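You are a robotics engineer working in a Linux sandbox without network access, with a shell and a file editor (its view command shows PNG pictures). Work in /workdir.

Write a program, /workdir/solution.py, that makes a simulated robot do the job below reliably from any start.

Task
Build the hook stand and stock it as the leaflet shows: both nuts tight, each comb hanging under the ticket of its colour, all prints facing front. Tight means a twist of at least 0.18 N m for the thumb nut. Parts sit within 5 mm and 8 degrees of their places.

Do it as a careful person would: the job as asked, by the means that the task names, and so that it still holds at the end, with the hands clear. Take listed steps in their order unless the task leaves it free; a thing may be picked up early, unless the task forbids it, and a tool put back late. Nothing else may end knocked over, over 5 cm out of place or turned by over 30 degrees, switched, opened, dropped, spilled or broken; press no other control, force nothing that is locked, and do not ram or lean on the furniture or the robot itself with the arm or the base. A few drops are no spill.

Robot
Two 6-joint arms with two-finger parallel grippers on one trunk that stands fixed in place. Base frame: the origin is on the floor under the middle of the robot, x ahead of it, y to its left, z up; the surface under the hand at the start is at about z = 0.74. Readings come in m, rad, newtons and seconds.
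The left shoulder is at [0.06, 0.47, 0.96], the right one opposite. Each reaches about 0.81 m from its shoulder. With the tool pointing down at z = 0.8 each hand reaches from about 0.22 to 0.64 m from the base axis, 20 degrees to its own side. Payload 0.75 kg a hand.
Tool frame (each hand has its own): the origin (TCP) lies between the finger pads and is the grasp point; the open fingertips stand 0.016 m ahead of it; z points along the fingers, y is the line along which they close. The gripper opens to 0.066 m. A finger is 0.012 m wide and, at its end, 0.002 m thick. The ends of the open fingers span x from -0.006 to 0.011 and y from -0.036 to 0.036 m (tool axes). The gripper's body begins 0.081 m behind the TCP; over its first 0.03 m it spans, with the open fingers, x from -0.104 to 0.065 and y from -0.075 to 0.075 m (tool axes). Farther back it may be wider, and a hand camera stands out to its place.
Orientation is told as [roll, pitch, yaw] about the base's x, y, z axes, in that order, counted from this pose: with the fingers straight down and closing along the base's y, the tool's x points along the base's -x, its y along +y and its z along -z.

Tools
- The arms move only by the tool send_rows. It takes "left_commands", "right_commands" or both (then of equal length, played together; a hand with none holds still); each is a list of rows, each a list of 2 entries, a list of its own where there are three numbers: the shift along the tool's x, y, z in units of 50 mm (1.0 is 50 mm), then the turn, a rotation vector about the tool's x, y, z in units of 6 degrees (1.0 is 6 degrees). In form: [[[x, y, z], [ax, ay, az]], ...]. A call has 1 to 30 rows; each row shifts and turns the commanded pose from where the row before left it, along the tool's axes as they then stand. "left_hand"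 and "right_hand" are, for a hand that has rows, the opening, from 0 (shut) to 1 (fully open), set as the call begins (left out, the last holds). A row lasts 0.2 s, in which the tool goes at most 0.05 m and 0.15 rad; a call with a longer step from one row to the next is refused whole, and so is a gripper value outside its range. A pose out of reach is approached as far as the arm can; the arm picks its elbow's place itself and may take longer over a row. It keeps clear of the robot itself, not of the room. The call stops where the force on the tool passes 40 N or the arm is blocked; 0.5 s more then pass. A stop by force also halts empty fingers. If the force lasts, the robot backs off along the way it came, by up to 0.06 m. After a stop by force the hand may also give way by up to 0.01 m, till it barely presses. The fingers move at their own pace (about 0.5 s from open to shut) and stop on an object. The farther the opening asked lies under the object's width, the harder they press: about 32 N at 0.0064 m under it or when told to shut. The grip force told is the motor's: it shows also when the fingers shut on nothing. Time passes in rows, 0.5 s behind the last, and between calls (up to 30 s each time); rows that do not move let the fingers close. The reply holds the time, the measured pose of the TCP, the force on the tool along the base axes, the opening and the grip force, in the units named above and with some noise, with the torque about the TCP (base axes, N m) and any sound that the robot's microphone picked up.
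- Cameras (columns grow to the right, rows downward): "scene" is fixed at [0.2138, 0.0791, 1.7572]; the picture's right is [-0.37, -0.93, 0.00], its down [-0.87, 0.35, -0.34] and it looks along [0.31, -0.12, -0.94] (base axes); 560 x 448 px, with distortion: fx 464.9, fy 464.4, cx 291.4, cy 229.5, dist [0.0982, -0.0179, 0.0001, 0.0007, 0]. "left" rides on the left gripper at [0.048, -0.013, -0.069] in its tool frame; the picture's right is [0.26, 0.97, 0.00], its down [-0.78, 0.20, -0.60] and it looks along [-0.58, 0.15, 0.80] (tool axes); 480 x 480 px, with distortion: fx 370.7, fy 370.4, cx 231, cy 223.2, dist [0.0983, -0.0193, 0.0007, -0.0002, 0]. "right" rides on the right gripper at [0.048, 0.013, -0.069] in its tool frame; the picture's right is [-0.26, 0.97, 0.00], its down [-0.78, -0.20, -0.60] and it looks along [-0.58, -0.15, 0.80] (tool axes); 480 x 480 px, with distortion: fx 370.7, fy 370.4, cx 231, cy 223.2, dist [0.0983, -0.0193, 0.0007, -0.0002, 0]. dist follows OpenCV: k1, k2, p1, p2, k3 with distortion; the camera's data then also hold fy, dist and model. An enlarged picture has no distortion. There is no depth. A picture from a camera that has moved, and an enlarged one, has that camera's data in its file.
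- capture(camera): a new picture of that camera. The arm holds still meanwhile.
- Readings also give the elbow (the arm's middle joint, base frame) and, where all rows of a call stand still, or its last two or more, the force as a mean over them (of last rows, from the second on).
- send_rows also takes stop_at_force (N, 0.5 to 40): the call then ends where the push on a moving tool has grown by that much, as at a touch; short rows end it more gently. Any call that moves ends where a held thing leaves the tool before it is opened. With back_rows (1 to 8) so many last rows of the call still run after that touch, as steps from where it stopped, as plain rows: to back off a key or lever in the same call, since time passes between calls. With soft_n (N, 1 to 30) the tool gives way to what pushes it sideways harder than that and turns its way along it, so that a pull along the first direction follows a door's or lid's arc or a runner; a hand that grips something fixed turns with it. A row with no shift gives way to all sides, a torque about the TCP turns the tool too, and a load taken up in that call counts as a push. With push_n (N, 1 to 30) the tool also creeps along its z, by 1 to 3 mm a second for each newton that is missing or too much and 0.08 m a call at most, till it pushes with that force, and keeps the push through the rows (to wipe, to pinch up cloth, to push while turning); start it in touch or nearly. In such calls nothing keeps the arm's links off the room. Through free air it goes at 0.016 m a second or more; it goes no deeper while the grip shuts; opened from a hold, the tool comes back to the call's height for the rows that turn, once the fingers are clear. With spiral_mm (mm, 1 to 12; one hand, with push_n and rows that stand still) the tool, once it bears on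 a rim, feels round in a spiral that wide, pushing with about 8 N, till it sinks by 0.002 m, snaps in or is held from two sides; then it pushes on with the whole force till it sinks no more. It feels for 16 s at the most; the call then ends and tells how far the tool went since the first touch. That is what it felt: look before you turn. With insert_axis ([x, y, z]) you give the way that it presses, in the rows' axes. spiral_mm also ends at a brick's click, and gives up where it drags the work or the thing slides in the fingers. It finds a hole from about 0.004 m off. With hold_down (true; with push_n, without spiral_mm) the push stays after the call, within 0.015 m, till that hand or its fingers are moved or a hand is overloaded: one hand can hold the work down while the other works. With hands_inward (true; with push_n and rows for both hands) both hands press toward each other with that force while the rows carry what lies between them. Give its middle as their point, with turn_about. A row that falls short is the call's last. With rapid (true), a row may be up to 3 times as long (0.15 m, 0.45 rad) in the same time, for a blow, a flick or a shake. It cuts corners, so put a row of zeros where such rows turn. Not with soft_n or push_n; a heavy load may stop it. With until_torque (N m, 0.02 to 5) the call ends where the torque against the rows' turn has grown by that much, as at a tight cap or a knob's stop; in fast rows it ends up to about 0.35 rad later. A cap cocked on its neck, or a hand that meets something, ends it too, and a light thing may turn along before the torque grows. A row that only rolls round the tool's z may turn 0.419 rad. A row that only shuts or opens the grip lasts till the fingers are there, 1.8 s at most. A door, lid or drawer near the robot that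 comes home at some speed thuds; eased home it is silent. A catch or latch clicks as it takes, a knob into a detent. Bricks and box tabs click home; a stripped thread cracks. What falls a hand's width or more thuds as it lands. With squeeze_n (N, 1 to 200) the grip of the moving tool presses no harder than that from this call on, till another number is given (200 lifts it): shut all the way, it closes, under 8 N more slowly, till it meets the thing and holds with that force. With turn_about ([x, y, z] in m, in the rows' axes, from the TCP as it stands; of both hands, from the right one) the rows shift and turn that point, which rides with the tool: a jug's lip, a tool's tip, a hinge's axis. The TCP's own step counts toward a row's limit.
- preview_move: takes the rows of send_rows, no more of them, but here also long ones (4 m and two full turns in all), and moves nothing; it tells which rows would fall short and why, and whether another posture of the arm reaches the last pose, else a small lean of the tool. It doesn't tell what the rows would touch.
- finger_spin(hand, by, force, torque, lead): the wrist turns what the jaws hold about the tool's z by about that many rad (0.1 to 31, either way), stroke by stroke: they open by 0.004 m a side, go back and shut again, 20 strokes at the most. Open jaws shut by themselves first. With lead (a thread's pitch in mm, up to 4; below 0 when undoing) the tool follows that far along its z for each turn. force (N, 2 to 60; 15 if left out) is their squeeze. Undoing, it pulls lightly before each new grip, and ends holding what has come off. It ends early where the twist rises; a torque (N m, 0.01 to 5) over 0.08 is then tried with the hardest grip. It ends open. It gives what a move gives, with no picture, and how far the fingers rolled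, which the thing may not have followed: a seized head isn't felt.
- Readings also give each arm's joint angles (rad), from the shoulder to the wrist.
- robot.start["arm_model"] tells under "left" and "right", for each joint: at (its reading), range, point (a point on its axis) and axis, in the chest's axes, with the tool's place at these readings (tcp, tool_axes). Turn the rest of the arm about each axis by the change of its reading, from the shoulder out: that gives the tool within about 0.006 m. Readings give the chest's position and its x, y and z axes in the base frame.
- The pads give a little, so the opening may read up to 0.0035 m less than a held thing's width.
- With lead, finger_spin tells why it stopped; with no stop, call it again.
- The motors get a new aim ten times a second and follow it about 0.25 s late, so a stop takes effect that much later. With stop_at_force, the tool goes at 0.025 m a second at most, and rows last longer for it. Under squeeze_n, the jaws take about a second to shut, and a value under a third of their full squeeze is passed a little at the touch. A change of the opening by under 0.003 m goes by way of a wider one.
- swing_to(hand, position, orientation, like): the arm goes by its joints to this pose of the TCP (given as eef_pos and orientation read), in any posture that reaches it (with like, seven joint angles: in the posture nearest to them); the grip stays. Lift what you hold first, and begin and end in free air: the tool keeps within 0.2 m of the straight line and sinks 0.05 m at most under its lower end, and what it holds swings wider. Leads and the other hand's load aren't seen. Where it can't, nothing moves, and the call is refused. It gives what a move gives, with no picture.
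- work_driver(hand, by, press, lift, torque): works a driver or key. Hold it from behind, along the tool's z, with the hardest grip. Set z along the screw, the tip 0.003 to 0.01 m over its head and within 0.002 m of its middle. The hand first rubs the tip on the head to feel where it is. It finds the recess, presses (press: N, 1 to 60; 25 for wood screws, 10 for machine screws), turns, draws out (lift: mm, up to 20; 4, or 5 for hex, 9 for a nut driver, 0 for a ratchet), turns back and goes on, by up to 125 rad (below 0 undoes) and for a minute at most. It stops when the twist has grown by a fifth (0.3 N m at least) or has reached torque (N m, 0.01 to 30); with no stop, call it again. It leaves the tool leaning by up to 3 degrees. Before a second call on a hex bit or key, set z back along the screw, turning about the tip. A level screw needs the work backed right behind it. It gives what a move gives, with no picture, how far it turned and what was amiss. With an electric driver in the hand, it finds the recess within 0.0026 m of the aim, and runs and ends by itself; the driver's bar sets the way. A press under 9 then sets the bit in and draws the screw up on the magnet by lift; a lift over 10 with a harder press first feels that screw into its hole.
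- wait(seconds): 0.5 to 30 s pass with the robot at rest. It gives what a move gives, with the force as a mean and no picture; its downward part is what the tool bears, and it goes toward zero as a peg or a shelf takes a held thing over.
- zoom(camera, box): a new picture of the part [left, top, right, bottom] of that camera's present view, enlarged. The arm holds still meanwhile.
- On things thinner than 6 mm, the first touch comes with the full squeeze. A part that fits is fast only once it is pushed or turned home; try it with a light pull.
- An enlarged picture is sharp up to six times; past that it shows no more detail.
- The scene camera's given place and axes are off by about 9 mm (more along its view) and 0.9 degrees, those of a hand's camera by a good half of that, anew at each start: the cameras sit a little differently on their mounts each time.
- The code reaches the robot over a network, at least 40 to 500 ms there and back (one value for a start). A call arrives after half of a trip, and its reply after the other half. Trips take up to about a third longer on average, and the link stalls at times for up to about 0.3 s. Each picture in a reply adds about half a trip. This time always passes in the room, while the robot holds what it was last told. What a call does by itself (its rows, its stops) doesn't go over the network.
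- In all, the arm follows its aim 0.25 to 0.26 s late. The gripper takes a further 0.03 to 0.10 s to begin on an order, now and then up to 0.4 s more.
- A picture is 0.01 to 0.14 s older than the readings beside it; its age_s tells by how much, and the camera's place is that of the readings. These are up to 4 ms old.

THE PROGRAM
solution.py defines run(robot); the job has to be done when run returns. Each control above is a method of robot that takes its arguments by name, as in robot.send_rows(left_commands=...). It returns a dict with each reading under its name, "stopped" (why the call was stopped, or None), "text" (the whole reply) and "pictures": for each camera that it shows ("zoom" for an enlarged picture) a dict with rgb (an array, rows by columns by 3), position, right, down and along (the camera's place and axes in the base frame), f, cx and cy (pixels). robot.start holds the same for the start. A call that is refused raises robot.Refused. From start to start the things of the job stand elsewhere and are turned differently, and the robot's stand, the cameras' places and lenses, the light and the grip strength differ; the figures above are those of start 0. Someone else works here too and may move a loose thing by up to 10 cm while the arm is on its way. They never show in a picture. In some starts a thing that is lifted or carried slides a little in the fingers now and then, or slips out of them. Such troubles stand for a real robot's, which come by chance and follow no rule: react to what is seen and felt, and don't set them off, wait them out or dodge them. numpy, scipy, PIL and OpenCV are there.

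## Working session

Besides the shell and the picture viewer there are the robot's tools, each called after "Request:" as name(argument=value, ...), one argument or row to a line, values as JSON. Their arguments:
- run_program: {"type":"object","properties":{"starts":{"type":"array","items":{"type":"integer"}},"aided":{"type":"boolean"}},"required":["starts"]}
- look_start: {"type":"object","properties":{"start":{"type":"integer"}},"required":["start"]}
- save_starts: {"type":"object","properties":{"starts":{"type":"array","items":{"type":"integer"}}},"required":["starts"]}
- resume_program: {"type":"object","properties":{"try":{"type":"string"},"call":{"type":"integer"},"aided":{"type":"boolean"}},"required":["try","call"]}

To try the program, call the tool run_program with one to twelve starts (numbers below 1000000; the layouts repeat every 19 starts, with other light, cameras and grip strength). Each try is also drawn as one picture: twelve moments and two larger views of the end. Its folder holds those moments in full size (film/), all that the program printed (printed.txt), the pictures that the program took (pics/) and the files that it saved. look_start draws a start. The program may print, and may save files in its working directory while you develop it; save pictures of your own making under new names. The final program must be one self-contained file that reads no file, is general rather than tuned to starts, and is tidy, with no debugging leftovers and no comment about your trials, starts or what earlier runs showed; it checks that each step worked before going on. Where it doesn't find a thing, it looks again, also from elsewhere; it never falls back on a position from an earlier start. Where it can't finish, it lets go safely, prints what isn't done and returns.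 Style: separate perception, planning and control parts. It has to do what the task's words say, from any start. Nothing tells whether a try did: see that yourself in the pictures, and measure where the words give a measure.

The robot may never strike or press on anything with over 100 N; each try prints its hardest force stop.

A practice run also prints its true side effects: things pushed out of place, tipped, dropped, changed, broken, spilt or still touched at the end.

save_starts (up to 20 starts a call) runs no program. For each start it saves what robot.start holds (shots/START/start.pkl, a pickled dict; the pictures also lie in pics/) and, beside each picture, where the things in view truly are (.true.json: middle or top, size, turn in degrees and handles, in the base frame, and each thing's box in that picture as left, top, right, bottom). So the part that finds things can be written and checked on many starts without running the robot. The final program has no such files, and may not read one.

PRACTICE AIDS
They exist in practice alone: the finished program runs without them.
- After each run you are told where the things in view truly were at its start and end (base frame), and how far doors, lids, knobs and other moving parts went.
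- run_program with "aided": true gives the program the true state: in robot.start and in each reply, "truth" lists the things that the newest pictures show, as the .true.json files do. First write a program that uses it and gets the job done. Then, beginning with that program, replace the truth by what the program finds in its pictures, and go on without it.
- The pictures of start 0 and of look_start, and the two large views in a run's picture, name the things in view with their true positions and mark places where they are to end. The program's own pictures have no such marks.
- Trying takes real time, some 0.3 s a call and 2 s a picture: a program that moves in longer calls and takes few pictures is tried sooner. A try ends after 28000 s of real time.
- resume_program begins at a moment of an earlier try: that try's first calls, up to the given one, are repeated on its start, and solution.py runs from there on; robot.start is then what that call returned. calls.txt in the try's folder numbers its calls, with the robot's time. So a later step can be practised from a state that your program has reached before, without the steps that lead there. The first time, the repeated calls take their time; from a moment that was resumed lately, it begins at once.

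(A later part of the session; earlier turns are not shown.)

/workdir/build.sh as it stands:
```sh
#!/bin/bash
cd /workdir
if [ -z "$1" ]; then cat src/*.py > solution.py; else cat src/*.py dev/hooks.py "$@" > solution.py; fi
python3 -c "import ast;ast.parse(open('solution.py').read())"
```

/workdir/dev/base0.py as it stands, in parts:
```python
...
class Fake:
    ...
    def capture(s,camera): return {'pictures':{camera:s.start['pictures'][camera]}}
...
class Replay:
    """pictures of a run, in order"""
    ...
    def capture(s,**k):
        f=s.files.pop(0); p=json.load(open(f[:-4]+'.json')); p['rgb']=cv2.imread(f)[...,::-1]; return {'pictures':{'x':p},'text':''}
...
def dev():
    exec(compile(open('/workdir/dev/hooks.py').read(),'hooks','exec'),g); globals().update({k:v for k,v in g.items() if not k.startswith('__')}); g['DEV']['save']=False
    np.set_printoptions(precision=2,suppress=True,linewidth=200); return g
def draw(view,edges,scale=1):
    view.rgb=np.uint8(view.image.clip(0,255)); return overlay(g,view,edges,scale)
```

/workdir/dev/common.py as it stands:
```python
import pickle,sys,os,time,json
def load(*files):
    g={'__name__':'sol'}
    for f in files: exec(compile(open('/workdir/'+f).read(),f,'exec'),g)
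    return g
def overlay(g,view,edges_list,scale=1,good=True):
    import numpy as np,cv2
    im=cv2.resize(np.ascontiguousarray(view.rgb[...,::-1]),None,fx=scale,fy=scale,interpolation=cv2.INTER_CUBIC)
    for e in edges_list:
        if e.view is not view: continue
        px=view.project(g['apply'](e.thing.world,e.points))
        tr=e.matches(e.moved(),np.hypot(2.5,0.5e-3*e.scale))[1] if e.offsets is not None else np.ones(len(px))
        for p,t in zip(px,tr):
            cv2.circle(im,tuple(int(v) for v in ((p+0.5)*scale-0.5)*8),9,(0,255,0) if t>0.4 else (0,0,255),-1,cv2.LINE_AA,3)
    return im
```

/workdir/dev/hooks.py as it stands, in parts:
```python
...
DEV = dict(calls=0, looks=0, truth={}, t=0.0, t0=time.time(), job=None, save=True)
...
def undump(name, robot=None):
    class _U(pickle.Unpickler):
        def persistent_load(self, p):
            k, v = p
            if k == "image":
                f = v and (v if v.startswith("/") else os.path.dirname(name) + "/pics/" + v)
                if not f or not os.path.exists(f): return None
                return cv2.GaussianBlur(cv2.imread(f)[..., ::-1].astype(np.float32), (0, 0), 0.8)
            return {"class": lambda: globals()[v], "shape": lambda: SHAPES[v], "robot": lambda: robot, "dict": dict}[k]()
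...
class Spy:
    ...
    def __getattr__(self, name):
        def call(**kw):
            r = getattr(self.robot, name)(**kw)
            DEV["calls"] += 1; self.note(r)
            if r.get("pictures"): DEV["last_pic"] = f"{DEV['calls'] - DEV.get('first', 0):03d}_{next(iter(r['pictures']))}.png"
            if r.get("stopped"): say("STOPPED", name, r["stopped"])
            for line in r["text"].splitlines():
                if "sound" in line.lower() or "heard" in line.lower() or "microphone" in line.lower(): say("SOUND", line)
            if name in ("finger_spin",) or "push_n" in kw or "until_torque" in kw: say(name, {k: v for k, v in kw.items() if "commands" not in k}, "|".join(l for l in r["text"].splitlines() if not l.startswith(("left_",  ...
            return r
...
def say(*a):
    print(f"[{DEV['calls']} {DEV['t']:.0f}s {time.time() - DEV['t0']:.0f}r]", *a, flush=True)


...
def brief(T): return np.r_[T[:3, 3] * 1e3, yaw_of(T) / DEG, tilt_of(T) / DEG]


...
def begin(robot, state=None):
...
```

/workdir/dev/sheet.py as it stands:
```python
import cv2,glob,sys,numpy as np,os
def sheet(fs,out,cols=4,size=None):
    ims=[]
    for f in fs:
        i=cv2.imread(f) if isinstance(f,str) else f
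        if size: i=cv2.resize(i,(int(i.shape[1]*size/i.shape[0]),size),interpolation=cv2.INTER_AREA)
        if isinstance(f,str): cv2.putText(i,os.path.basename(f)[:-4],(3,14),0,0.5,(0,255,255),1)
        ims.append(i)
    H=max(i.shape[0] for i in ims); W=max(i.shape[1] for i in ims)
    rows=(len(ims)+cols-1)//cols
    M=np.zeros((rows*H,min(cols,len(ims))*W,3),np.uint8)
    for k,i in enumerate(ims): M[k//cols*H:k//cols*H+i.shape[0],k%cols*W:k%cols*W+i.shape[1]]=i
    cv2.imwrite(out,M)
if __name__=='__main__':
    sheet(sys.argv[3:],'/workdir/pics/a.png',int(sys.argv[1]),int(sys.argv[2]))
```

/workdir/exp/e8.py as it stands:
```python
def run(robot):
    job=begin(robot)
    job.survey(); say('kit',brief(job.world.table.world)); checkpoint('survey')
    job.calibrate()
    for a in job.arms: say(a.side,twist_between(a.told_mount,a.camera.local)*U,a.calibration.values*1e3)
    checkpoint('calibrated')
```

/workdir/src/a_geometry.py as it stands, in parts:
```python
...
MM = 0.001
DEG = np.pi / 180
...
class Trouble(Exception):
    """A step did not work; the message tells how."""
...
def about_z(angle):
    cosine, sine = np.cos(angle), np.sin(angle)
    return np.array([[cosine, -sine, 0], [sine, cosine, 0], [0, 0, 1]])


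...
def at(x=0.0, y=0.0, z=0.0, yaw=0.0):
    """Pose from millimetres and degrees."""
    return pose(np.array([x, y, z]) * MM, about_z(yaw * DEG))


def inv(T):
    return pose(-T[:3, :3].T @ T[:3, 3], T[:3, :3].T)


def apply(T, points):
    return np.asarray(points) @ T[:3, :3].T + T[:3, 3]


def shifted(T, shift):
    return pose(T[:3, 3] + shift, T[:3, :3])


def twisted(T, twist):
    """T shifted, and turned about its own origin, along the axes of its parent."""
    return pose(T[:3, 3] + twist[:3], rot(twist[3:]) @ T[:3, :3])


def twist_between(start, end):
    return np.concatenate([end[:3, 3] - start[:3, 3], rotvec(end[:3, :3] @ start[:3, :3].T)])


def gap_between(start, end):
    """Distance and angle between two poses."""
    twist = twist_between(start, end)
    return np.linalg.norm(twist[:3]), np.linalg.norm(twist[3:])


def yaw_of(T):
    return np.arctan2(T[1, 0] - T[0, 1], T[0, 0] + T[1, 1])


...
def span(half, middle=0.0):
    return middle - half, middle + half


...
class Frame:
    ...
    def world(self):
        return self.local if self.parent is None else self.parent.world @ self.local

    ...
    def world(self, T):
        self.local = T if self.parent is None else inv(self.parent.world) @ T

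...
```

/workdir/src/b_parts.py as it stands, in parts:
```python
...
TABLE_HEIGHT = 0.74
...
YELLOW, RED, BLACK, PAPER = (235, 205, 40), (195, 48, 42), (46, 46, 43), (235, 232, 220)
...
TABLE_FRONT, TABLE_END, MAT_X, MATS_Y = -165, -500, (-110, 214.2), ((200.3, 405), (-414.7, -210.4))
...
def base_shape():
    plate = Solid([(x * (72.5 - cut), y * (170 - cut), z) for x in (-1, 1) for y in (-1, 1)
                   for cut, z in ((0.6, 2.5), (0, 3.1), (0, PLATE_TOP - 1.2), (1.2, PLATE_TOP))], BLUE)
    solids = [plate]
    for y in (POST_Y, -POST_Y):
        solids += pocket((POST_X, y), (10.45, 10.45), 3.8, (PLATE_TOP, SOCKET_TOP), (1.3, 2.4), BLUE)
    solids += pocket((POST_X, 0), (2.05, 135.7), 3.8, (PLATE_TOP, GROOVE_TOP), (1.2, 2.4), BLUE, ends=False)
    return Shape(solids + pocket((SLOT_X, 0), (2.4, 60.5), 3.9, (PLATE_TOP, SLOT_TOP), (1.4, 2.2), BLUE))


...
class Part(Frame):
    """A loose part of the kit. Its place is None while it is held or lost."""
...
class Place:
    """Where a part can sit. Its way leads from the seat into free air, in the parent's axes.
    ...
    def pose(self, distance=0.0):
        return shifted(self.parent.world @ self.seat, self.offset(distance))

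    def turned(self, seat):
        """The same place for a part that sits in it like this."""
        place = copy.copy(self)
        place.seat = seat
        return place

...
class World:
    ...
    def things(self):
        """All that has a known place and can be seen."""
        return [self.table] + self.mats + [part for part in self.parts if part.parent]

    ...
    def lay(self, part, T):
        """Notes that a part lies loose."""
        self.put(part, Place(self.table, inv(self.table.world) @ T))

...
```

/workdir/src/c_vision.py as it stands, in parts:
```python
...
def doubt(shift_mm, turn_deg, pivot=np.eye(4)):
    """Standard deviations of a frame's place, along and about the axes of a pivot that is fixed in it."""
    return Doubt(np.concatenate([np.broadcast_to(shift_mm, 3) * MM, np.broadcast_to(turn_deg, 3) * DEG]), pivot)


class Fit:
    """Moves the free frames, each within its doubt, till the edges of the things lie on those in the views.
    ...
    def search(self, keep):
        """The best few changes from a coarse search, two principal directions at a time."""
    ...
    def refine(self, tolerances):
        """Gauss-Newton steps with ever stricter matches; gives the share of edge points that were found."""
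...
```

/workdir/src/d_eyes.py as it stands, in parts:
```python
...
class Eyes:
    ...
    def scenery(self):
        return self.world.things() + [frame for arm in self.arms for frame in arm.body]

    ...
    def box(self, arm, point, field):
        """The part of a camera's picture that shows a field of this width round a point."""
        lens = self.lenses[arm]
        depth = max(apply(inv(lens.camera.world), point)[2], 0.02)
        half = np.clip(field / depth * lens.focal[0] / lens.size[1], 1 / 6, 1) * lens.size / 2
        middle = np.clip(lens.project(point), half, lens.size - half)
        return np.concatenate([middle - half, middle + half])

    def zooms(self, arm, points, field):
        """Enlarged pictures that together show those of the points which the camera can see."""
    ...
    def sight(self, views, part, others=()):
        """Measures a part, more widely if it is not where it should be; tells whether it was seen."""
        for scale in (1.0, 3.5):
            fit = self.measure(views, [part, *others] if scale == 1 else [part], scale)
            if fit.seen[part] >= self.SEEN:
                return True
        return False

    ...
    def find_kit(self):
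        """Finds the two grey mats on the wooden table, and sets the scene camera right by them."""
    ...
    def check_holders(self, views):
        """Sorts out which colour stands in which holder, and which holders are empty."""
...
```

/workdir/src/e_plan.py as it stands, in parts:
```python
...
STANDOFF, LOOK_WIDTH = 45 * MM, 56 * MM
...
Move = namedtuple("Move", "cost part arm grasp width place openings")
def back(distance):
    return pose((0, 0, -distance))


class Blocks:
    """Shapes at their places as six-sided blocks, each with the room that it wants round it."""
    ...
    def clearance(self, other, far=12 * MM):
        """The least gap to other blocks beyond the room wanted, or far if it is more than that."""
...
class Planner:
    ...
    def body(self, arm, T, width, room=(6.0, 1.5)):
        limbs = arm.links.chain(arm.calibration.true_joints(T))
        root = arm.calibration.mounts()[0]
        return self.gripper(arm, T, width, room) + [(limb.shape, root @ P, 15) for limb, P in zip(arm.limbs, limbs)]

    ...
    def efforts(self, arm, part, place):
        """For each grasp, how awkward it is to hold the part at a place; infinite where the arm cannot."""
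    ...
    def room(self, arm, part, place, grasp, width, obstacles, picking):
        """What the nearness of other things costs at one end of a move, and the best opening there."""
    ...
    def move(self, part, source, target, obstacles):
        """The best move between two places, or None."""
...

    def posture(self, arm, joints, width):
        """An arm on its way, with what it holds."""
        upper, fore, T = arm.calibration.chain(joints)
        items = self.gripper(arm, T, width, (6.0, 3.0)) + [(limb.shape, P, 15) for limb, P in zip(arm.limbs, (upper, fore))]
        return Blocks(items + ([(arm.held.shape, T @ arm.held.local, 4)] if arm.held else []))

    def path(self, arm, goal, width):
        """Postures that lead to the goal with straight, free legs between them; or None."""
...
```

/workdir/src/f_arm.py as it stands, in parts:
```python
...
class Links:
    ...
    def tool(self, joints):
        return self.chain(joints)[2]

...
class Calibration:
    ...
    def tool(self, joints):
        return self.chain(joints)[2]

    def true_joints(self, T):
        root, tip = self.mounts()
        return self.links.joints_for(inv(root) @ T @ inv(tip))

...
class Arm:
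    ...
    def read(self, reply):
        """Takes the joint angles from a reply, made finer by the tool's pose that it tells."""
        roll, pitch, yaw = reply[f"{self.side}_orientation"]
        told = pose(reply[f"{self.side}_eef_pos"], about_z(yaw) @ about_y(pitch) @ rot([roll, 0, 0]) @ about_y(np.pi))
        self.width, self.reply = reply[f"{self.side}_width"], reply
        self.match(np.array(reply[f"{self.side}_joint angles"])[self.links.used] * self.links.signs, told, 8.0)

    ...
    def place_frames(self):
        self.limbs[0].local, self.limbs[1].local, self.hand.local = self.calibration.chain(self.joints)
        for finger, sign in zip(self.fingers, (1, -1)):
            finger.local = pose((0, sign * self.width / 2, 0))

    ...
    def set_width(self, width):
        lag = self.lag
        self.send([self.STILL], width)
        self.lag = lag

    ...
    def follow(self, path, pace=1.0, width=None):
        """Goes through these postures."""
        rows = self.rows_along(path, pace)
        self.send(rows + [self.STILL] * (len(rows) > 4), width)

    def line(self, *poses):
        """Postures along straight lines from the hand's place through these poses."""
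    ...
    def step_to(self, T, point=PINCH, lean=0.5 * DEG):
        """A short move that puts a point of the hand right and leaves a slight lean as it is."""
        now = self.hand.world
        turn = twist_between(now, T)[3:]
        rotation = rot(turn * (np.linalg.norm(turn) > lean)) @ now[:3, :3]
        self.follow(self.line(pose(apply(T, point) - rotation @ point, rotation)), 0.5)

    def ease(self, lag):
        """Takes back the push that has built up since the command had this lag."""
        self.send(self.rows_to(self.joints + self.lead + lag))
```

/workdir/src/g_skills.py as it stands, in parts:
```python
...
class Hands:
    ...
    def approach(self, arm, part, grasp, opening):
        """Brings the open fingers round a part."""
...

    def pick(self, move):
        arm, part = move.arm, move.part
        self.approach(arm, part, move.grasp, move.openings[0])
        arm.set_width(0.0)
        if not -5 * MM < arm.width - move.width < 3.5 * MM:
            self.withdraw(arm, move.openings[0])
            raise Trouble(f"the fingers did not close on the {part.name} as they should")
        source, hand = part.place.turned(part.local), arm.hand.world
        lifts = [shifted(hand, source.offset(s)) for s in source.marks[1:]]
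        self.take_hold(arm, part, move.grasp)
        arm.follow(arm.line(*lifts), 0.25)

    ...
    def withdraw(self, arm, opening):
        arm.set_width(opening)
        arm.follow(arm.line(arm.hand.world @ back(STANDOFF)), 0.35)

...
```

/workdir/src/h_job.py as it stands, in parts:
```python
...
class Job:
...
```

```bash
cd /workdir; ls runs/005_start0/pics | grep png | head -12; grep -n -E "capture|zoom" runs/005_start0/calls.txt | head -10
python3 - <<'E'
import re
s=open('dev/hooks.py').read()
s=s.replace('''            if r.get("pictures"): DEV["last_pic"] = f"{DEV['calls'] - DEV.get('first', 0):03d}_{next(iter(r['pictures']))}.png"''','''            if r.get("pictures"):
                DEV["pics"] = DEV.get("pics", 3) + 1
                DEV["last_pic"] = f"{DEV['pics']:03d}_{next(iter(r['pictures']))}.png"''')
open('dev/hooks.py','w').write(s)
E
cat > dev/t_search.py <<'E'
from base0 import *
globals().update({k:v for k,v in dev().items() if k[:2]!='__'})
ims=[]
for run in sys.argv[1:]:
    r=Replay(run); old=undump(glob.glob(r.dir+'/state*')[0],r); j=Job(r); DEV['job']=j; w=j.world; e=j.eyes
    for a,b in zip(j.arms,old.arms): a.joints=b.joints; a.place_frames()
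    e.scene_camera.local=old.eyes.scene_camera.local
    views=e.find_kit(); print(run)
    e.check_holders(views)
    for p in w.parts:
        if not p.parent: print(round(e.search(views,p),2))
    f=Fit(views,w.things()[1:],e.scenery(),{e.scene_camera:doubt(1e-3,1e-3)}); f.refine((1,))
    ims+=[draw(v,f.edges) for v in views[1:]]
sheet(ims,'pics/a.png',4)
E
rm -f pics/a.png; python3 dev/t_search.py 011_start3 011_start15 011_start16 011_start14
```

```text
000_left.png
000_right.png
000_scene.png
003_scene.png
004_zoom.png
005_zoom.png
006_zoom.png
007_zoom.png
008_zoom.png
009_zoom.png
010_zoom.png
011_zoom.png
3:3 5.0 s capture
4:4 5.4 s zoom
5:5 5.8 s zoom
6:6 6.2 s zoom
7:7 6.6 s zoom
8:8 6.9 s zoom
9:9 7.3 s zoom
10:10 7.6 s zoom
11:11 8.0 s zoom
12:12 8.3 s zoom
011_start3
[0 0s 9r]  search1 base [ 602.66 -103.64  737.75    0.7     0.14] 6.2s
0.95
[0 0s 14r]  search2 bar [454.57 -96.62 740.06  -1.72   0.13] 4.8s
0.89
[0 0s 16r]  search3 nut [ 372.59 -102.78  740.     97.08    0.  ] 2.3s
0.92
[0 0s 18r]  search4 nut [ 404.47 -228.26  740.    -70.58    0.  ] 1.5s
0.96
[0 0s 31r]  search5 hook 0.0 13.8s
0.0
011_start15
[0 0s 40r]  search6 base [606.   -61.92 737.64   4.12   0.08] 5.9s
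0.95
[0 0s 43r]  search7 bar [468.45 -67.67 740.03 178.66   0.12] 2.3s
0.88
[0 0s 44r]  search8 nut [ 417.84  -24.64  740.   -132.      0.  ] 1.8s
0.94
[0 0s 46r]  search9 nut [ 392.75 -156.77  740.    -24.      0.  ] 1.1s
0.89
[0 0s 59r]  search10 hook 0.0 13.8s
0.0
011_start16
[0 0s 71r]  search11 base [610.79 -82.64 737.58  -3.02   0.13] 8.1s
0.91
[0 0s 75r]  search12 bar [443.83 -77.55 740.01 177.49   0.  ] 4.3s
0.85
[0 0s 77r]  search13 nut [352.17 -25.27 740.01  63.78   0.01] 2.2s
0.9
[0 0s 79r]  search14 nut [ 319.24 -188.28  740.    172.11    0.  ] 1.5s
0.81
[0 0s 91r]  search15 hook 0.0 12.0s
0.0
011_start14
[0 0s 102r]  search16 base [508.58  92.03 737.54 178.4    0.08] 7.7s
0.95
[0 0s 105r]  search17 bar [281.19 106.04 740.04   0.28   0.09] 3.4s
0.92
[0 0s 107r]  search18 nut [353.79  62.61 740.   -45.48   0.  ] 1.9s
0.99
[0 0s 108r]  search19 nut [342.44 193.01 740.   150.34   0.  ] 1.4s
0.98
```

```bash
cd /workdir; python3 - <<'E'
s=open('dev/hooks.py').read()
s=s.replace('''DEV["pics"] = DEV.get("pics", 3) + 1''','''DEV["pics"] = DEV.get("pics", -1) + 1''')
s=s.replace('''                f = v and (v if v.startswith("/") else os.path.dirname(name) + "/pics/" + v)
''','''                import glob
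                files = sorted((f for f in glob.glob(os.path.dirname(name) + "/pics/*.png") if "/000_" not in f), key=lambda f: int(os.path.basename(f).split("_")[0]))
                f = v and int(v.split("_")[0]) < len(files) and files[int(v.split("_")[0])]
''')
open('dev/hooks.py','w').write(s)
E
```

```text
(no output)
```

View /workdir/pics/a.png

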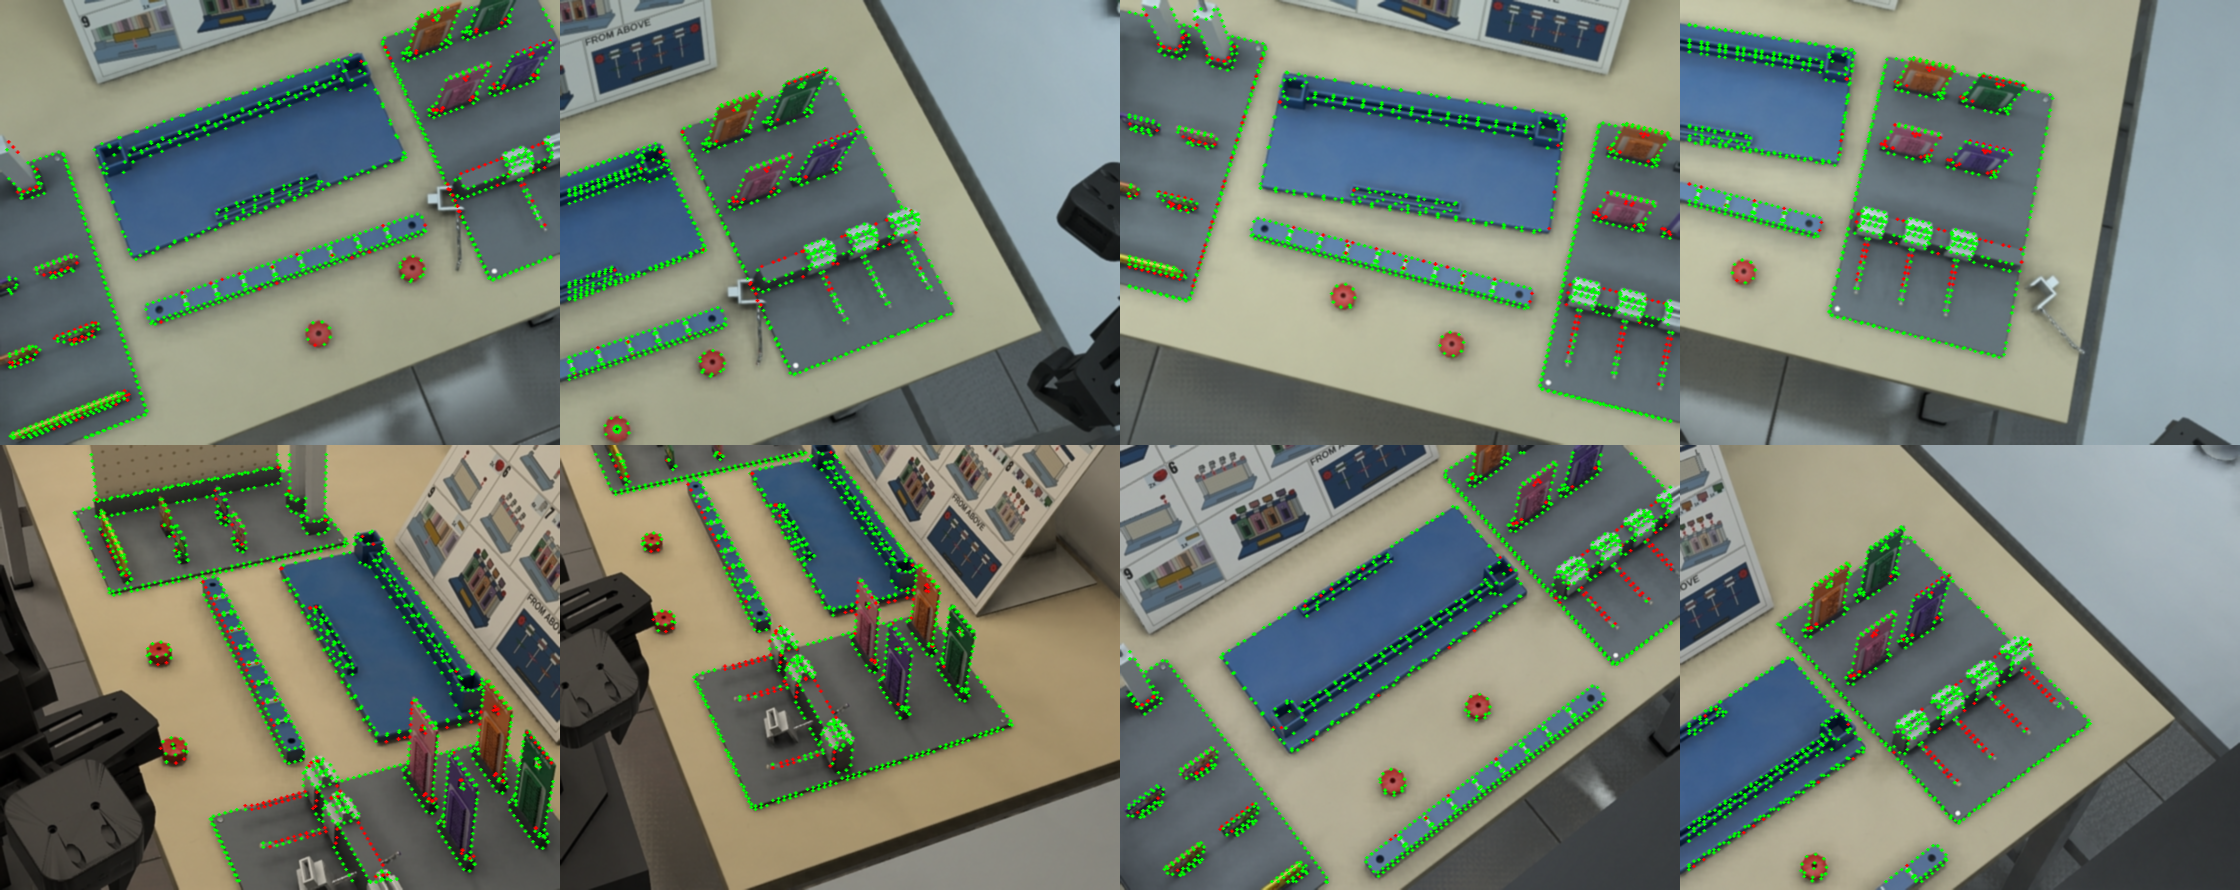

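```bash
cd /workdir; python3 - <<'E'
s=open('src/b_parts.py').read()
s=s.replace('''    solids = [plate]
''','''    solids = [plate, box(span(58), span(155), (0, 2.5), BLACK, edges=False)]
''')
open('src/b_parts.py','w').write(s)
E
./build.sh exp/e8.py
```

```text
(no output)
```

Request:
run_program(
  starts=[0,1],
  aided=true,
)

```text
start 0: the program ran to its end; ended at 65 s after 24 calls; force stops 0; side effects: none; picture: runs/012_start0/film.png
truly, at the start (base frame, m): hook stand base middle [0.577, -0.004, 0.762], turned -97.0 degrees; upright middle [0.655, 0.245, 0.829], turned -90.0 degrees; upright middle [0.655, 0.305, 0.829], turned -90.0 degrees; dotted back panel middle [0.52, 0.38, 0.812], turned 0.0 degrees; hook bar middle [0.438, -0.027, 0.751], turned -88.0 degrees; display hook middle [0.434, -0.233, 0.779], turned -90.0 degrees; green comb middle [0.647, -0.335, 0.801], turned -90.0 degrees; green ticket middle [0.465, 0.24, 0.766], turned -90.0 degrees; display hook middle [0.434, -0.285, 0.779], turned -90.0 degrees; pink comb middle [0.567, -0.255, 0.801], turned -90.0 degrees; pink ticket middle [0.545, 0.24, 0.766], turned -90.0 degrees; display hook middle [0.434, -0.337, 0.779], turned -90.0 degrees; orange comb middle [0.647, -0.255, 0.801], turned -90.0 degrees; orange ticket middle [0.465, 0.31, 0.766], turned -90.0 degrees; display hook middle [0.434, -0.389, 0.779], turned -90.0 degrees; purple comb middle [0.567, -0.335, 0.801], turned -90.0 degrees
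truly, at the end (base frame, m): hook stand base middle [0.577, -0.004, 0.762], turned -97.0 degrees; upright middle [0.655, 0.245, 0.829], turned -90.0 degrees; upright middle [0.655, 0.305, 0.829], turned -90.0 degrees; dotted back panel middle [0.52, 0.38, 0.812], turned 0.0 degrees; hook bar middle [0.438, -0.027, 0.751], turned -88.0 degrees; display hook middle [0.434, -0.233, 0.779], turned -90.0 degrees; green comb middle [0.647, -0.335, 0.801], turned -90.0 degrees; green ticket middle [0.465, 0.24, 0.766], turned -90.0 degrees; display hook middle [0.434, -0.285, 0.779], turned -90.0 degrees; pink comb middle [0.567, -0.255, 0.801], turned -90.0 degrees; pink ticket middle [0.545, 0.24, 0.766], turned -90.0 degrees; display hook middle [0.434, -0.337, 0.779], turned -90.0 degrees; orange comb middle [0.647, -0.255, 0.801], turned -90.0 degrees; orange ticket middle [0.465, 0.31, 0.766], turned -90.0 degrees; display hook middle [0.434, -0.389, 0.779], turned -90.0 degrees; purple comb middle [0.567, -0.335, 0.801], turned -90.0 degrees
[6 6s 18r]  search1 base [574.6  -5.9 740.1  -6.3   0. ] 6.5s
[6 6s 21r]  search2 bar [ 435.7  -30.4  740.1 -177.8    0.1] 3.0s
[6 6s 23r]  search3 nut [ 384.3 -159.1  740.    43.5    0. ] 1.8s
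[6 6s 24r]  search4 nut [ 335.4   90.9  740.  -168.     0. ] 1.4s
[6 6s 24r] kit [467.6  -3.  740.    0.4   0. ]
[6 6s 24r] CHECKPOINT 6 survey
[6 6s 25r]   path left 1 0.1s
[8 26s 36r]   path left 1 0.1s
[10 30s 40r]   path left 1 0.1s
[12 34s 45r]   path left 1 0.1s
[14 38s 49r]  look5 x1.0 004_left:0.86/548 |  | left hand [-2.8 -4.3  3.5 -2.6 -1.5  0.5]; base [-1.  -0.3 -0.  -0.   0.   0.2] 0.6s
[14 38s 49r]  look6 x1.0 005_left:0.81/720 |  | left hand [-1.9 -0.4 -0.8  0.7  1.3  0.4]; base [ 0.   0.4  0.2  0.1 -0.1  0.1] 0.5s
[14 38s 50r]  look7 x1.0 006_left:0.91/490 |  | left hand [-0.4 -0.  -0.9  0.2  0.2 -0.1]; base [-0.7 -0.4 -0.  -0.   0.1 -0.5] 0.3s
[14 38s 50r]  look8 x1.0 007_left:0.84/480 |  | left hand [-0.4 -0.4  0.8 -0.7  0.1 -0. ]; base [ 1.  -0.2  0.   0.   0.  -0. ] 0.3s
[14 38s 50r]   path left 1 0.2s
[15 45s 56r]   path right 1 0.1s
[17 48s 60r]   path right 1 0.1s
[19 51s 64r]   path right 1 0.1s
[21 54s 67r]   path right 1 0.1s
[23 59s 73r]  look9 x1.0 008_right:0.78/1073 |  | right hand [ 0.5  0.3 -5.4 -0.6 -1.1 -2.1]; base [-0.1  0.1  0.1 -0.1 -0.   0.1] 0.8s
[23 59s 73r]  look10 x1.0 009_right:0.80/911 |  | right hand [-1.9  1.1  0.7  0.5 -0.9 -0.1]; base [ 0.5  1.4 -0.1  0.1  0.   0.3] 0.6s
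[23 59s 74r]  look11 x1.0 010_right:0.86/428 |  | right hand [-0.3  0.5  0.8  1.1 -0.1  0.2]; base [ 0.1 -0.8  0.  -0.1  0.  -0.2] 0.3s
[23 59s 74r]  look12 x1.0 011_right:0.80/836 |  | right hand [-1.2  1.6 -1.8 -0.7 -0.3 -0.2]; base [-0.1  0.5  0.   0.   0.1  0.1] 0.6s
[23 59s 74r]   path right 1 0.1s
[24 65s 78r] left [-4.3  2.   3.6 -0.   0.3 -0.9] [ 12.   10.6 -10.9 -38.3 -30.4  36.9   1.    3.8   0.6  -6.1 -12.9  -2.9   2.1  -3.1  -3.    5.2   3.5   3.3   1.9]
[24 65s 78r] right [-6.  -1.2  1.2  0.4 -0.  -0.8] [  2.7  -7.5  -1.4  -7.8 -38.7  30.4   2.1   2.2  -0.7  -6.7  -7.1   0.9  -3.8   1.4   8.8   0.   -3.7  -3.2   2.7]
[24 65s 78r] CHECKPOINT 24 calibrated

start 1: the program ran to its end; ended at 69 s after 25 calls; force stops 0; side effects: none; picture: runs/012_start1/film.png
truly, at the start (base frame, m): hook stand base middle [0.464, -0.115, 0.762], turned -89.0 degrees; upright middle [0.555, 0.145, 0.829], turned -90.0 degrees; upright middle [0.555, 0.205, 0.829], turned -90.0 degrees; dotted back panel middle [0.42, 0.28, 0.812], turned 0.0 degrees; hook bar middle [0.358, -0.092, 0.751], turned 92.0 degrees; display hook middle [0.334, -0.333, 0.779], turned -90.0 degrees; green comb middle [0.547, -0.435, 0.801], turned -90.0 degrees; green ticket middle [0.365, 0.14, 0.766], turned -90.0 degrees; display hook middle [0.334, -0.385, 0.779], turned -90.0 degrees; pink comb middle [0.467, -0.355, 0.801], turned -90.0 degrees; pink ticket middle [0.445, 0.14, 0.766], turned -90.0 degrees; display hook middle [0.334, -0.437, 0.779], turned -90.0 degrees; orange comb middle [0.547, -0.355, 0.801], turned -90.0 degrees; orange ticket middle [0.365, 0.21, 0.766], turned -90.0 degrees; display hook middle [0.334, -0.489, 0.779], turned -90.0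 degrees; purple comb middle [0.467, -0.435, 0.801], turned -90.0 degrees
truly, at the end (base frame, m): hook stand base middle [0.464, -0.115, 0.762], turned -89.0 degrees; upright middle [0.555, 0.145, 0.829], turned -90.0 degrees; upright middle [0.555, 0.205, 0.829], turned -90.0 degrees; dotted back panel middle [0.42, 0.28, 0.812], turned 0.0 degrees; hook bar middle [0.358, -0.092, 0.751], turned 92.0 degrees; display hook middle [0.334, -0.333, 0.779], turned -90.0 degrees; green comb middle [0.547, -0.435, 0.801], turned -90.0 degrees; green ticket middle [0.365, 0.14, 0.766], turned -90.0 degrees; display hook middle [0.334, -0.385, 0.779], turned -90.0 degrees; pink comb middle [0.467, -0.355, 0.801], turned -90.0 degrees; pink ticket middle [0.445, 0.14, 0.766], turned -90.0 degrees; display hook middle [0.334, -0.437, 0.779], turned -90.0 degrees; orange comb middle [0.547, -0.355, 0.801], turned -90.0 degrees; orange ticket middle [0.365, 0.21, 0.766], turned -90.0 degrees; display hook middle [0.334, -0.489, 0.779], turned -90.0 degrees; purple comb middle [0.467, -0.435, 0.801], turned -90.0 degrees
[6 6s 17r]  search1 base [ 467.2 -111.1  739.9    0.7    0. ] 6.4s
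[6 6s 19r]  search2 bar [361.2 -88.4 740.    2.1   0. ] 1.6s
[6 6s 21r]  search3 nut [ 283.9 -202.4  740.   -71.4    0. ] 1.5s
[6 6s 22r]  search4 nut [293.7 -66.6 740.  -12.    0. ] 1.4s
[6 6s 22r] kit [373.1 -95.7 740.   -0.1   0. ]
[6 6s 22r] CHECKPOINT 6 survey
[6 6s 23r]   path left 1 0.1s
[8 24s 33r]   path left 1 0.1s
[10 27s 35r]   path left 1 0.1s
[12 31s 39r]   path left 1 0.1s
[14 34s 44r]  look5 x1.0 004_left:0.83/665 |  | left hand [ 5.2  2.5 -1.   0.8 -1.8 -3.1]; base [ 0.4 -0.8  0.   0.   0.   0.1] 0.6s
[14 34s 44r]  look6 x1.0 005_left:0.81/665 |  | left hand [-1.  -0.7  0.1  0.2 -0.3  0. ]; base [-0.1 -0.4 -0.  -0.   0.1  0.1] 0.5s
[14 34s 44r]  look7 x1.0 006_left:0.84/497 |  | left hand [-0.5 -1.3  0.1  0.1 -0.   0.1]; base [-0.5  0.7  0.   0.   0.  -0.2] 0.4s
[14 34s 45r]  look8 x1.0 007_left:0.81/549 |  | left hand [-1.3  0.6  0.4  0.  -0.2  0.1]; base [ 0.  -0.5 -0.  -0.1 -0.   0. ] 0.4s
[14 34s 45r]   path left 1 0.2s
[15 42s 51r]   path right 1 0.1s
[17 47s 55r]   path right 1 0.1s
[19 52s 60r]   path right 1 0.1s
[21 54s 63r]   path right 2 0.1s
[24 62s 71r]  look9 x1.0 008_right:0.78/960 |  | right hand [-2.8  3.4 -5.3 -1.7 -0.3  0.8]; base [-0.7  1.6  0.1 -0.1 -0.1  0.1] 1.1s
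[24 62s 71r]  look10 x1.0 009_right:0.79/957 |  | right hand [ 2.6  2.   1.8 -0.6 -0.   0.1]; base [ 0.5 -0.5  0.  -0.  -0.1 -0.3] 0.7s
[24 62s 72r]  look11 x1.0 010_right:0.85/591 |  | right hand [ 0.4  0.7  0.2 -0.1 -0.  -0.2]; base [-0.3  0.4  0.   0.  -0.   0.1] 0.4s
[24 62s 72r]  look12 x1.0 011_right:0.80/820 |  | right hand [-0.7 -0.8  1.1 -0.2 -0.1 -0.1]; base [ 0.4 -0.6 -0.1  0.1  0.1  0.2] 0.5s
[24 62s 73r]   path right 1 0.1s
[25 69s 78r] left [-1.6 -0.1 -2.8 -0.3  0.4  0.1] [-13.5   7.5 -12.5  41.4  -6.4  20.6  -0.1   0.1   5.4   9.6  -0.1   3.6   0.1   0.7  -0.4  -3.1   0.9   4.    1.5]
[25 69s 78r] right [ 3.2 -0.1 -3.1 -0.2 -0.3 -0.1] [  0.5  11.9  -8.3 -25.5 -16.3  -6.4  -4.    1.5   1.8   2.1  -3.8   7.7   1.   -1.7  -1.    0.8  -0.9   0.3  -0.6]
[25 69s 78r] CHECKPOINT 25 calibrated
```

```bash
cd /workdir; python3 - <<'E'
s=open('src/e_plan.py').read()
s=s.replace('''    def posture(self, arm, joints, width):''','''    def base_goal(self):
        """Where the stand faces the robot with all its places in reach of the hands."""
        x, y, _ = apply(inv(self.world.table.world), [0.38, 0.0, TABLE_HEIGHT]) / MM
        return self.world.table.world @ at(max(x, TABLE_FRONT + 80), np.clip(y, MATS_Y[1][1] + 186, MATS_Y[0][0] - 186))

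    def base_way(self):
        """Poses that lead the base to its goal; a wide turn is made midway between the mats."""
        start, goal = self.world.base.world, self.base_goal()
        stops = [pose((*start[:2, 3], TABLE_HEIGHT), about_z(yaw_of(start))), goal]
        if gap_between(start, goal)[1] > 25 * DEG:
            middle = apply(self.world.table.world, np.array([-25, (MATS_Y[0][0] + MATS_Y[1][1]) / 2, 0]) * MM)
            stops[1:1] = [pose(middle, T[:3, :3]) for T in stops]
        way = stops[:1]
        for first, last in zip(stops, stops[1:]):
            twist = twist_between(first, last)
            count = round((np.linalg.norm(twist[:3]) + 0.17 * abs(twist[5])) / 0.015)
            way += [twisted(first, twist * (k + 1) / count) for k in range(count)]
        return np.array(way)

    def slide(self, way):
        """The move that takes the base farthest along a way, and how many of its poses that covers."""
        base, obstacles, options = self.world.base, self.obstacles(self.world.base), []
        grasps, source = self.grasps(base), base.place.turned(base.local)
        for arm in self.arms:
            hands = way[:, None] @ grasps.poses
            strain = np.maximum(arm.strain(hands), arm.strain(hands @ back(STANDOFF)))
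            jumps = np.abs(np.diff(arm.calibration.true_joints(hands), axis=0, prepend=np.nan)).max(2) > 0.6
            covered = np.cumprod((strain < 1) & ~jumps, 0)
            costs = self.efforts(arm, base, source) + grasps.costs + (strain * covered).max(0)
            costs += np.linalg.norm(grasps.poses[:, :2, 3], axis=1) / 0.06 - 0.3 * covered.sum(0)
            options += [(costs[k], arm, k, covered[:, k].sum()) for k in np.nonzero(np.isfinite(costs))[0]]
        for cost, arm, index, count in sorted(options, key=lambda option: option[0])[:150]:
            grasp, width = grasps.poses[index], grasps.widths[index]
            place = Place(self.world.table, inv(self.world.table.world) @ way[count - 1])
            ends = [self.room(arm, base, end, grasp, width, obstacles, end is source) for end in (source, place)]
            if count > 1 and ends[0][0] + ends[1][0] < np.inf and all(
                    Blocks(self.body(arm, T @ grasp, width)).clearance(obstacles) > 0 for T in way[:count:2]):
                return Move(cost, base, arm, grasp, width, place, (ends[0][1], ends[1][1])), count
        raise Trouble("there is no way to slide the base")

    def posture(self, arm, joints, width):''')
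open('src/e_plan.py','w').write(s)
s=open('src/g_skills.py').read()
s=s.replace('''    def pick(self, move):
        arm, part = move.arm, move.part
        self.approach(arm, part, move.grasp, move.openings[0])
        arm.set_width(0.0)
        if not -5 * MM < arm.width - move.width < 3.5 * MM:
            self.withdraw(arm, move.openings[0])
            raise Trouble(f"the fingers did not close on the {part.name} as they should")
''','''    def grip(self, move):
        arm, part = move.arm, move.part
        self.approach(arm, part, move.grasp, move.openings[0])
        arm.set_width(0.0)
        if not -5 * MM < arm.width - move.width < 3.5 * MM:
            self.withdraw(arm, move.openings[0])
            raise Trouble(f"the fingers did not close on the {part.name} as they should")

    def slide(self, move, way):
        """Draws the base over the table through these poses."""
        arm, base = move.arm, move.part
        self.grip(move)
        hold = inv(base.world) @ arm.hand.world
        arm.follow(arm.line(*(way[1:] @ hold)), 0.25)
        T = arm.hand.world @ inv(hold)
        self.world.lay(base, pose((*T[:2, 3], TABLE_HEIGHT), about_z(yaw_of(T))))
        self.withdraw(arm, move.openings[1])

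    def pick(self, move):
        arm, part = move.arm, move.part
        self.grip(move)
''')
open('src/g_skills.py','w').write(s)
E
cat > exp/e10.py <<'E'
def run(robot):
    job=begin(robot,'/workdir/runs/012_start0/state0024.pkl')
    w,pl,h,e=job.world,job.planner,job.hands,job.eyes
    for p in w.parts: p.lies=Part(p.name).lies
    B=w.base.world
    for tw in ([-0.03,0,0,0,0,0.1],[0.01,0,0,0,0,-0.15]):
        B=w.base.world
        way=np.array([twisted(B,np.array(tw)*k/6) for k in range(7)])
        m,c=pl.slide(way); say(m.arm.side,c,m.grasp[:3,3]*1e3,m.grasp[:3,2],m.openings)
        h.slide(m,way[:c]); say('wanted',brief(way[c-1]),'hand says',brief(w.base.world))
        views=e.zooms(None,[w.base.world[:3,3]],0.5)+[e.capture(m.arm)]
        say(e.sight(views,w.base),brief(w.base.world))
E
./build.sh exp/e10.py
```

```text
(no output)
```

Request:
resume_program(
  try="012_start0",
  call=24,
  aided=true,
)

```text
start 0: the program ran to its end; ended at 104 s after 35 calls; force stops 0; side effects: none; picture: runs/013_start0/film.png
truly, at the start (base frame, m): hook stand base middle [0.577, -0.004, 0.762], turned -97.0 degrees; upright middle [0.655, 0.245, 0.829], turned -90.0 degrees; upright middle [0.655, 0.305, 0.829], turned -90.0 degrees; dotted back panel middle [0.52, 0.38, 0.812], turned 0.0 degrees; hook bar middle [0.438, -0.027, 0.751], turned -88.0 degrees; display hook middle [0.434, -0.233, 0.779], turned -90.0 degrees; green comb middle [0.647, -0.335, 0.801], turned -90.0 degrees; green ticket middle [0.465, 0.24, 0.766], turned -90.0 degrees; display hook middle [0.434, -0.285, 0.779], turned -90.0 degrees; pink comb middle [0.567, -0.255, 0.801], turned -90.0 degrees; pink ticket middle [0.545, 0.24, 0.766],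 turned -90.0 degrees; display hook middle [0.434, -0.337, 0.779], turned -90.0 degrees; orange comb middle [0.647, -0.255, 0.801], turned -90.0 degrees; orange ticket middle [0.465, 0.31, 0.766], turned -90.0 degrees; display hook middle [0.434, -0.389, 0.779], turned -90.0 degrees; purple comb middle [0.567, -0.335, 0.801], turned -90.0 degrees
truly, at the end (base frame, m): hook stand base middle [0.563, -0.01, 0.762], turned -96.0 degrees; upright middle [0.655, 0.245, 0.829], turned -90.0 degrees; upright middle [0.655, 0.305, 0.829], turned -90.0 degrees; dotted back panel middle [0.52, 0.38, 0.812], turned 0.0 degrees; hook bar middle [0.438, -0.027, 0.751], turned -88.0 degrees; display hook middle [0.434, -0.233, 0.779], turned -90.0 degrees; green comb middle [0.647, -0.335, 0.801], turned -90.0 degrees; green ticket middle [0.465, 0.24, 0.766], turned -90.0 degrees; display hook middle [0.434, -0.285, 0.779], turned -90.0 degrees; pink comb middle [0.567, -0.255, 0.801], turned -90.0 degrees; pink ticket middle [0.545, 0.24, 0.766], turned -90.0 degrees; display hook middle [0.434, -0.337, 0.779], turned -90.0 degrees; orange comb middle [0.647, -0.255, 0.801], turned -90.0 degrees; orange ticket middle [0.465, 0.31, 0.766], turned -90.0 degrees; display hook middle [0.434, -0.389, 0.779], turned -90.0 degrees; purple comb middle [0.567, -0.335, 0.801], turned -90.0 degrees
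d lag [  1.  -12.3  -0.3  -6.8   1.1   3.7] F [-14.5 -10.2   2.7] 
[32 74s 45r]  look2 x1.0 002_right:0.87/154 003_zoom:0.84/250 | base:0.85/404 | right hand [-0.  -0.3  2.1  0.1  0.5  0.2]; base [-0.   0.1 -0.  -0.  -0.   0. ] 0.2s
[33 76s 45r]    step err [-2.3 -0.1 -1.4] 0.9d lag [ -1.9 -13.7   0.8   1.6  -6.6  -4.2] F [-10.9  -8.3   3.9] 
[34 76s 46r]    step err [1.9 1.4 3.2] 0.4d lag [ -1.4 -16.1  16.7   4.9 -17.5  -4.8] F [-12.3  -8.9   4. ] 
[35 77s 47r]    step err [1.6 0.8 2. ] 0.8d lag [ -1.7 -12.7  15.3   3.8  -9.3  -2.5] F [3.9 2.  3.4] 
[36 78s 48r]    step err [ 0.  -0.3 -0.9] 0.3d lag [ -2.5 -11.1   8.2   3.5   0.2  -3.2] F [-6.8 -5.3  3.1] 
[37 80s 49r]   width 0.0 -> 12.7 force 31.8
[39 83s 53r]   width 22.6 -> 23.8 force 2.6
[40 85s 54r] wanted [544.2  -5.3 740.3  -0.5   0. ] hand says [557.3 -12.9 740.   -3.4   0. ]
[42 85s 57r]  look3 x1.0 004_zoom:0.90/429 005_right:0.90/250 | base:0.92/500 | right hand [ 1.2  0.5  0.2  0.1  0.1 -0. ]; base [ 1.4 -0.5  0.   0.1 -0.  -1.7] 0.3s
[42 85s 57r] True [558.6 -13.4 740.   -5.1   0.1]
[42 85s 57r] right 7 [-61.2 -53.3  28.9] [ 0.   0.5 -0.9] (np.float64(0.022600000000000002), np.float64(0.030600000000000002))
[42 85s 57r]   path right 1 0.0s
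[45 88s 62r]  look4 x1.0 006_right:0.85/255 007_zoom:0.86/250 | base:0.85/500 | right hand [-0.9 -1.6 -1.2  0.1 -0.1 -0.2]; base [-0.6 -0.2  0.1 -0.   0.  -0. ] 0.3s
[47 91s 64r]    step err [-0.1 -0.2  0.8] 0.4d lag [-0.3 -4.7 -5.3 -1.1 -5.9  0.9] F [-12.   -8.8   3.1] 
[48 92s 64r]    step err [-0.2  0.5 -0.3] 0.3d lag [-0.2 -6.7 -2.8 -4.5 -8.4  5.2] F [-11.5  -8.5   3.9] 
[50 92s 67r]  look5 x1.0 008_right:0.77/250 009_zoom:0.84/250 | base:0.81/500 | right hand [-0.1  0.7  0.9  0.   0.3  0.1]; base [ 0.   0.3 -0.   0.  -0.   0. ] 0.3s
[51 94s 68r]    step err [0.1 0.9 0.6] 0.3d lag [ -1.5  -7.5   1.3  -1.7 -10.8   3.1] F [-10.6  -8.4   4.1] 
[52 95s 69r]    step err [ 0.3  0.4 -0.4] 0.3d lag [ -1.9 -10.    4.9  -0.8 -11.7   1.7] F [-10.8  -8.1   4.5] 
[53 96s 70r]    step err [ 0.6 -0.8  0.2] 0.2d lag [ -0.3  -9.    3.9  -1.  -11.3   1.6] F [-9.2 -7.3  3.8] 
[54 97s 71r]   width 0.0 -> 12.7 force 32.0
[56 101s 75r]   width 30.6 -> 30.5 force 0.1
[57 103s 76r] wanted [568.6 -13.4 740.  -13.7   0.1] hand says [564.3 -13.5 740.  -11.3   0. ]
[59 103s 79r]  look6 x1.0 010_zoom:0.61/442 011_right:0.49/250 | base:0.47/500 | right hand [ 1.1  1.6  0.3 -0.1 -0.2 -0.8]; base [-1.4 -0.1 -0.  -0.  -0.   2. ] 0.5s
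[59 103s 79r] True [562.9 -13.6 740.   -9.3   0. ]
```

```bash
cd /workdir; head -8 runs/013_start0/printed.txt; cat > exp/e10.py <<'E'
def run(robot):
    job=begin(robot,'/workdir/runs/012_start0/state0024.pkl')
    w,pl,h,e=job.world,job.planner,job.hands,job.eyes
    B=w.base.world
    way=np.array([twisted(B,np.array([-0.03,0,0,0,0,0])*k/6) for k in range(7)])
    m,c=pl.slide(way); arm=m.arm
    g=m.grasp.copy(); g[1,3]+=0.045; m=m._replace(grasp=g)
    h.grip(m)
    H=arm.hand.world
    def tr():
        t=[x for x in arm.robot.capture(camera='scene')['truth'] if 'base' in x['name']][0]
        return t['middle'],t.get('turn_deg',t.get('turned'))
    lag=arm.lag
    for k in range(1,8):
        arm.step_to(shifted(H,[-0.005*k,0,0]))
        say((arm.hand.world[:3,3]-H[:3,3])*1e3, (arm.links.tool(arm.command)[:3,3]-arm.links.tool(arm.joints)[:3,3])*1e3)
    say([x for x in arm.robot.capture(camera='scene')['truth'] if 'base' in x['name']][0])
    arm.ease(lag)
    H=arm.hand.world
    for k in range(1,6):
        arm.step_to(shifted(H,[0,0,0.004*k]))
        say((arm.hand.world[:3,3]-H[:3,3])*1e3, (arm.links.tool(arm.command)[:3,3]-arm.links.tool(arm.joints)[:3,3])*1e3)
    say([x for x in arm.robot.capture(camera='scene')['truth'] if 'base' in x['name']][0])
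    arm.step_to(H); arm.step_to(H)
    h.withdraw(arm,0.03)
E
./build.sh exp/e10.py
```

```text
[24 64s 33r] right 7 [-61.2 -53.3  28.9] [ 0.   0.5 -0.9] (np.float64(0.030600000000000002), np.float64(0.022600000000000002))
[24 64s 33r]   path right 1 0.2s
[27 70s 40r]  look1 x1.0 000_right:0.82/250 001_zoom:0.84/250 | base:0.83/500 | right hand [-1.4 -2.5 -0.2  0.1  0.4 -0.3]; base [-0.3 -0.5  0.1  0.  -0.  -0. ] 0.2s
[29 73s 42r]    step err [-0.7 -0.5 -0.6] 0.2d lag [ 1.6 -8.4 -9.5 -9.   5.3  7.6] F [-11.3  -8.6   3.2] 
[30 74s 42r]    step err [0.9 1.1 0.4] 0.1d lag [  1.  -12.3  -0.3  -6.8   1.1   3.7] F [-14.5 -10.2   2.7] 
[32 74s 45r]  look2 x1.0 002_right:0.87/154 003_zoom:0.84/250 | base:0.85/404 | right hand [-0.  -0.3  2.1  0.1  0.5  0.2]; base [-0.   0.1 -0.  -0.  -0.   0. ] 0.2s
[33 76s 45r]    step err [-2.3 -0.1 -1.4] 0.9d lag [ -1.9 -13.7   0.8   1.6  -6.6  -4.2] F [-10.9  -8.3   3.9] 
[34 76s 46r]    step err [1.9 1.4 3.2] 0.4d lag [ -1.4 -16.1  16.7   4.9 -17.5  -4.8] F [-12.3  -8.9   4. ] 
```

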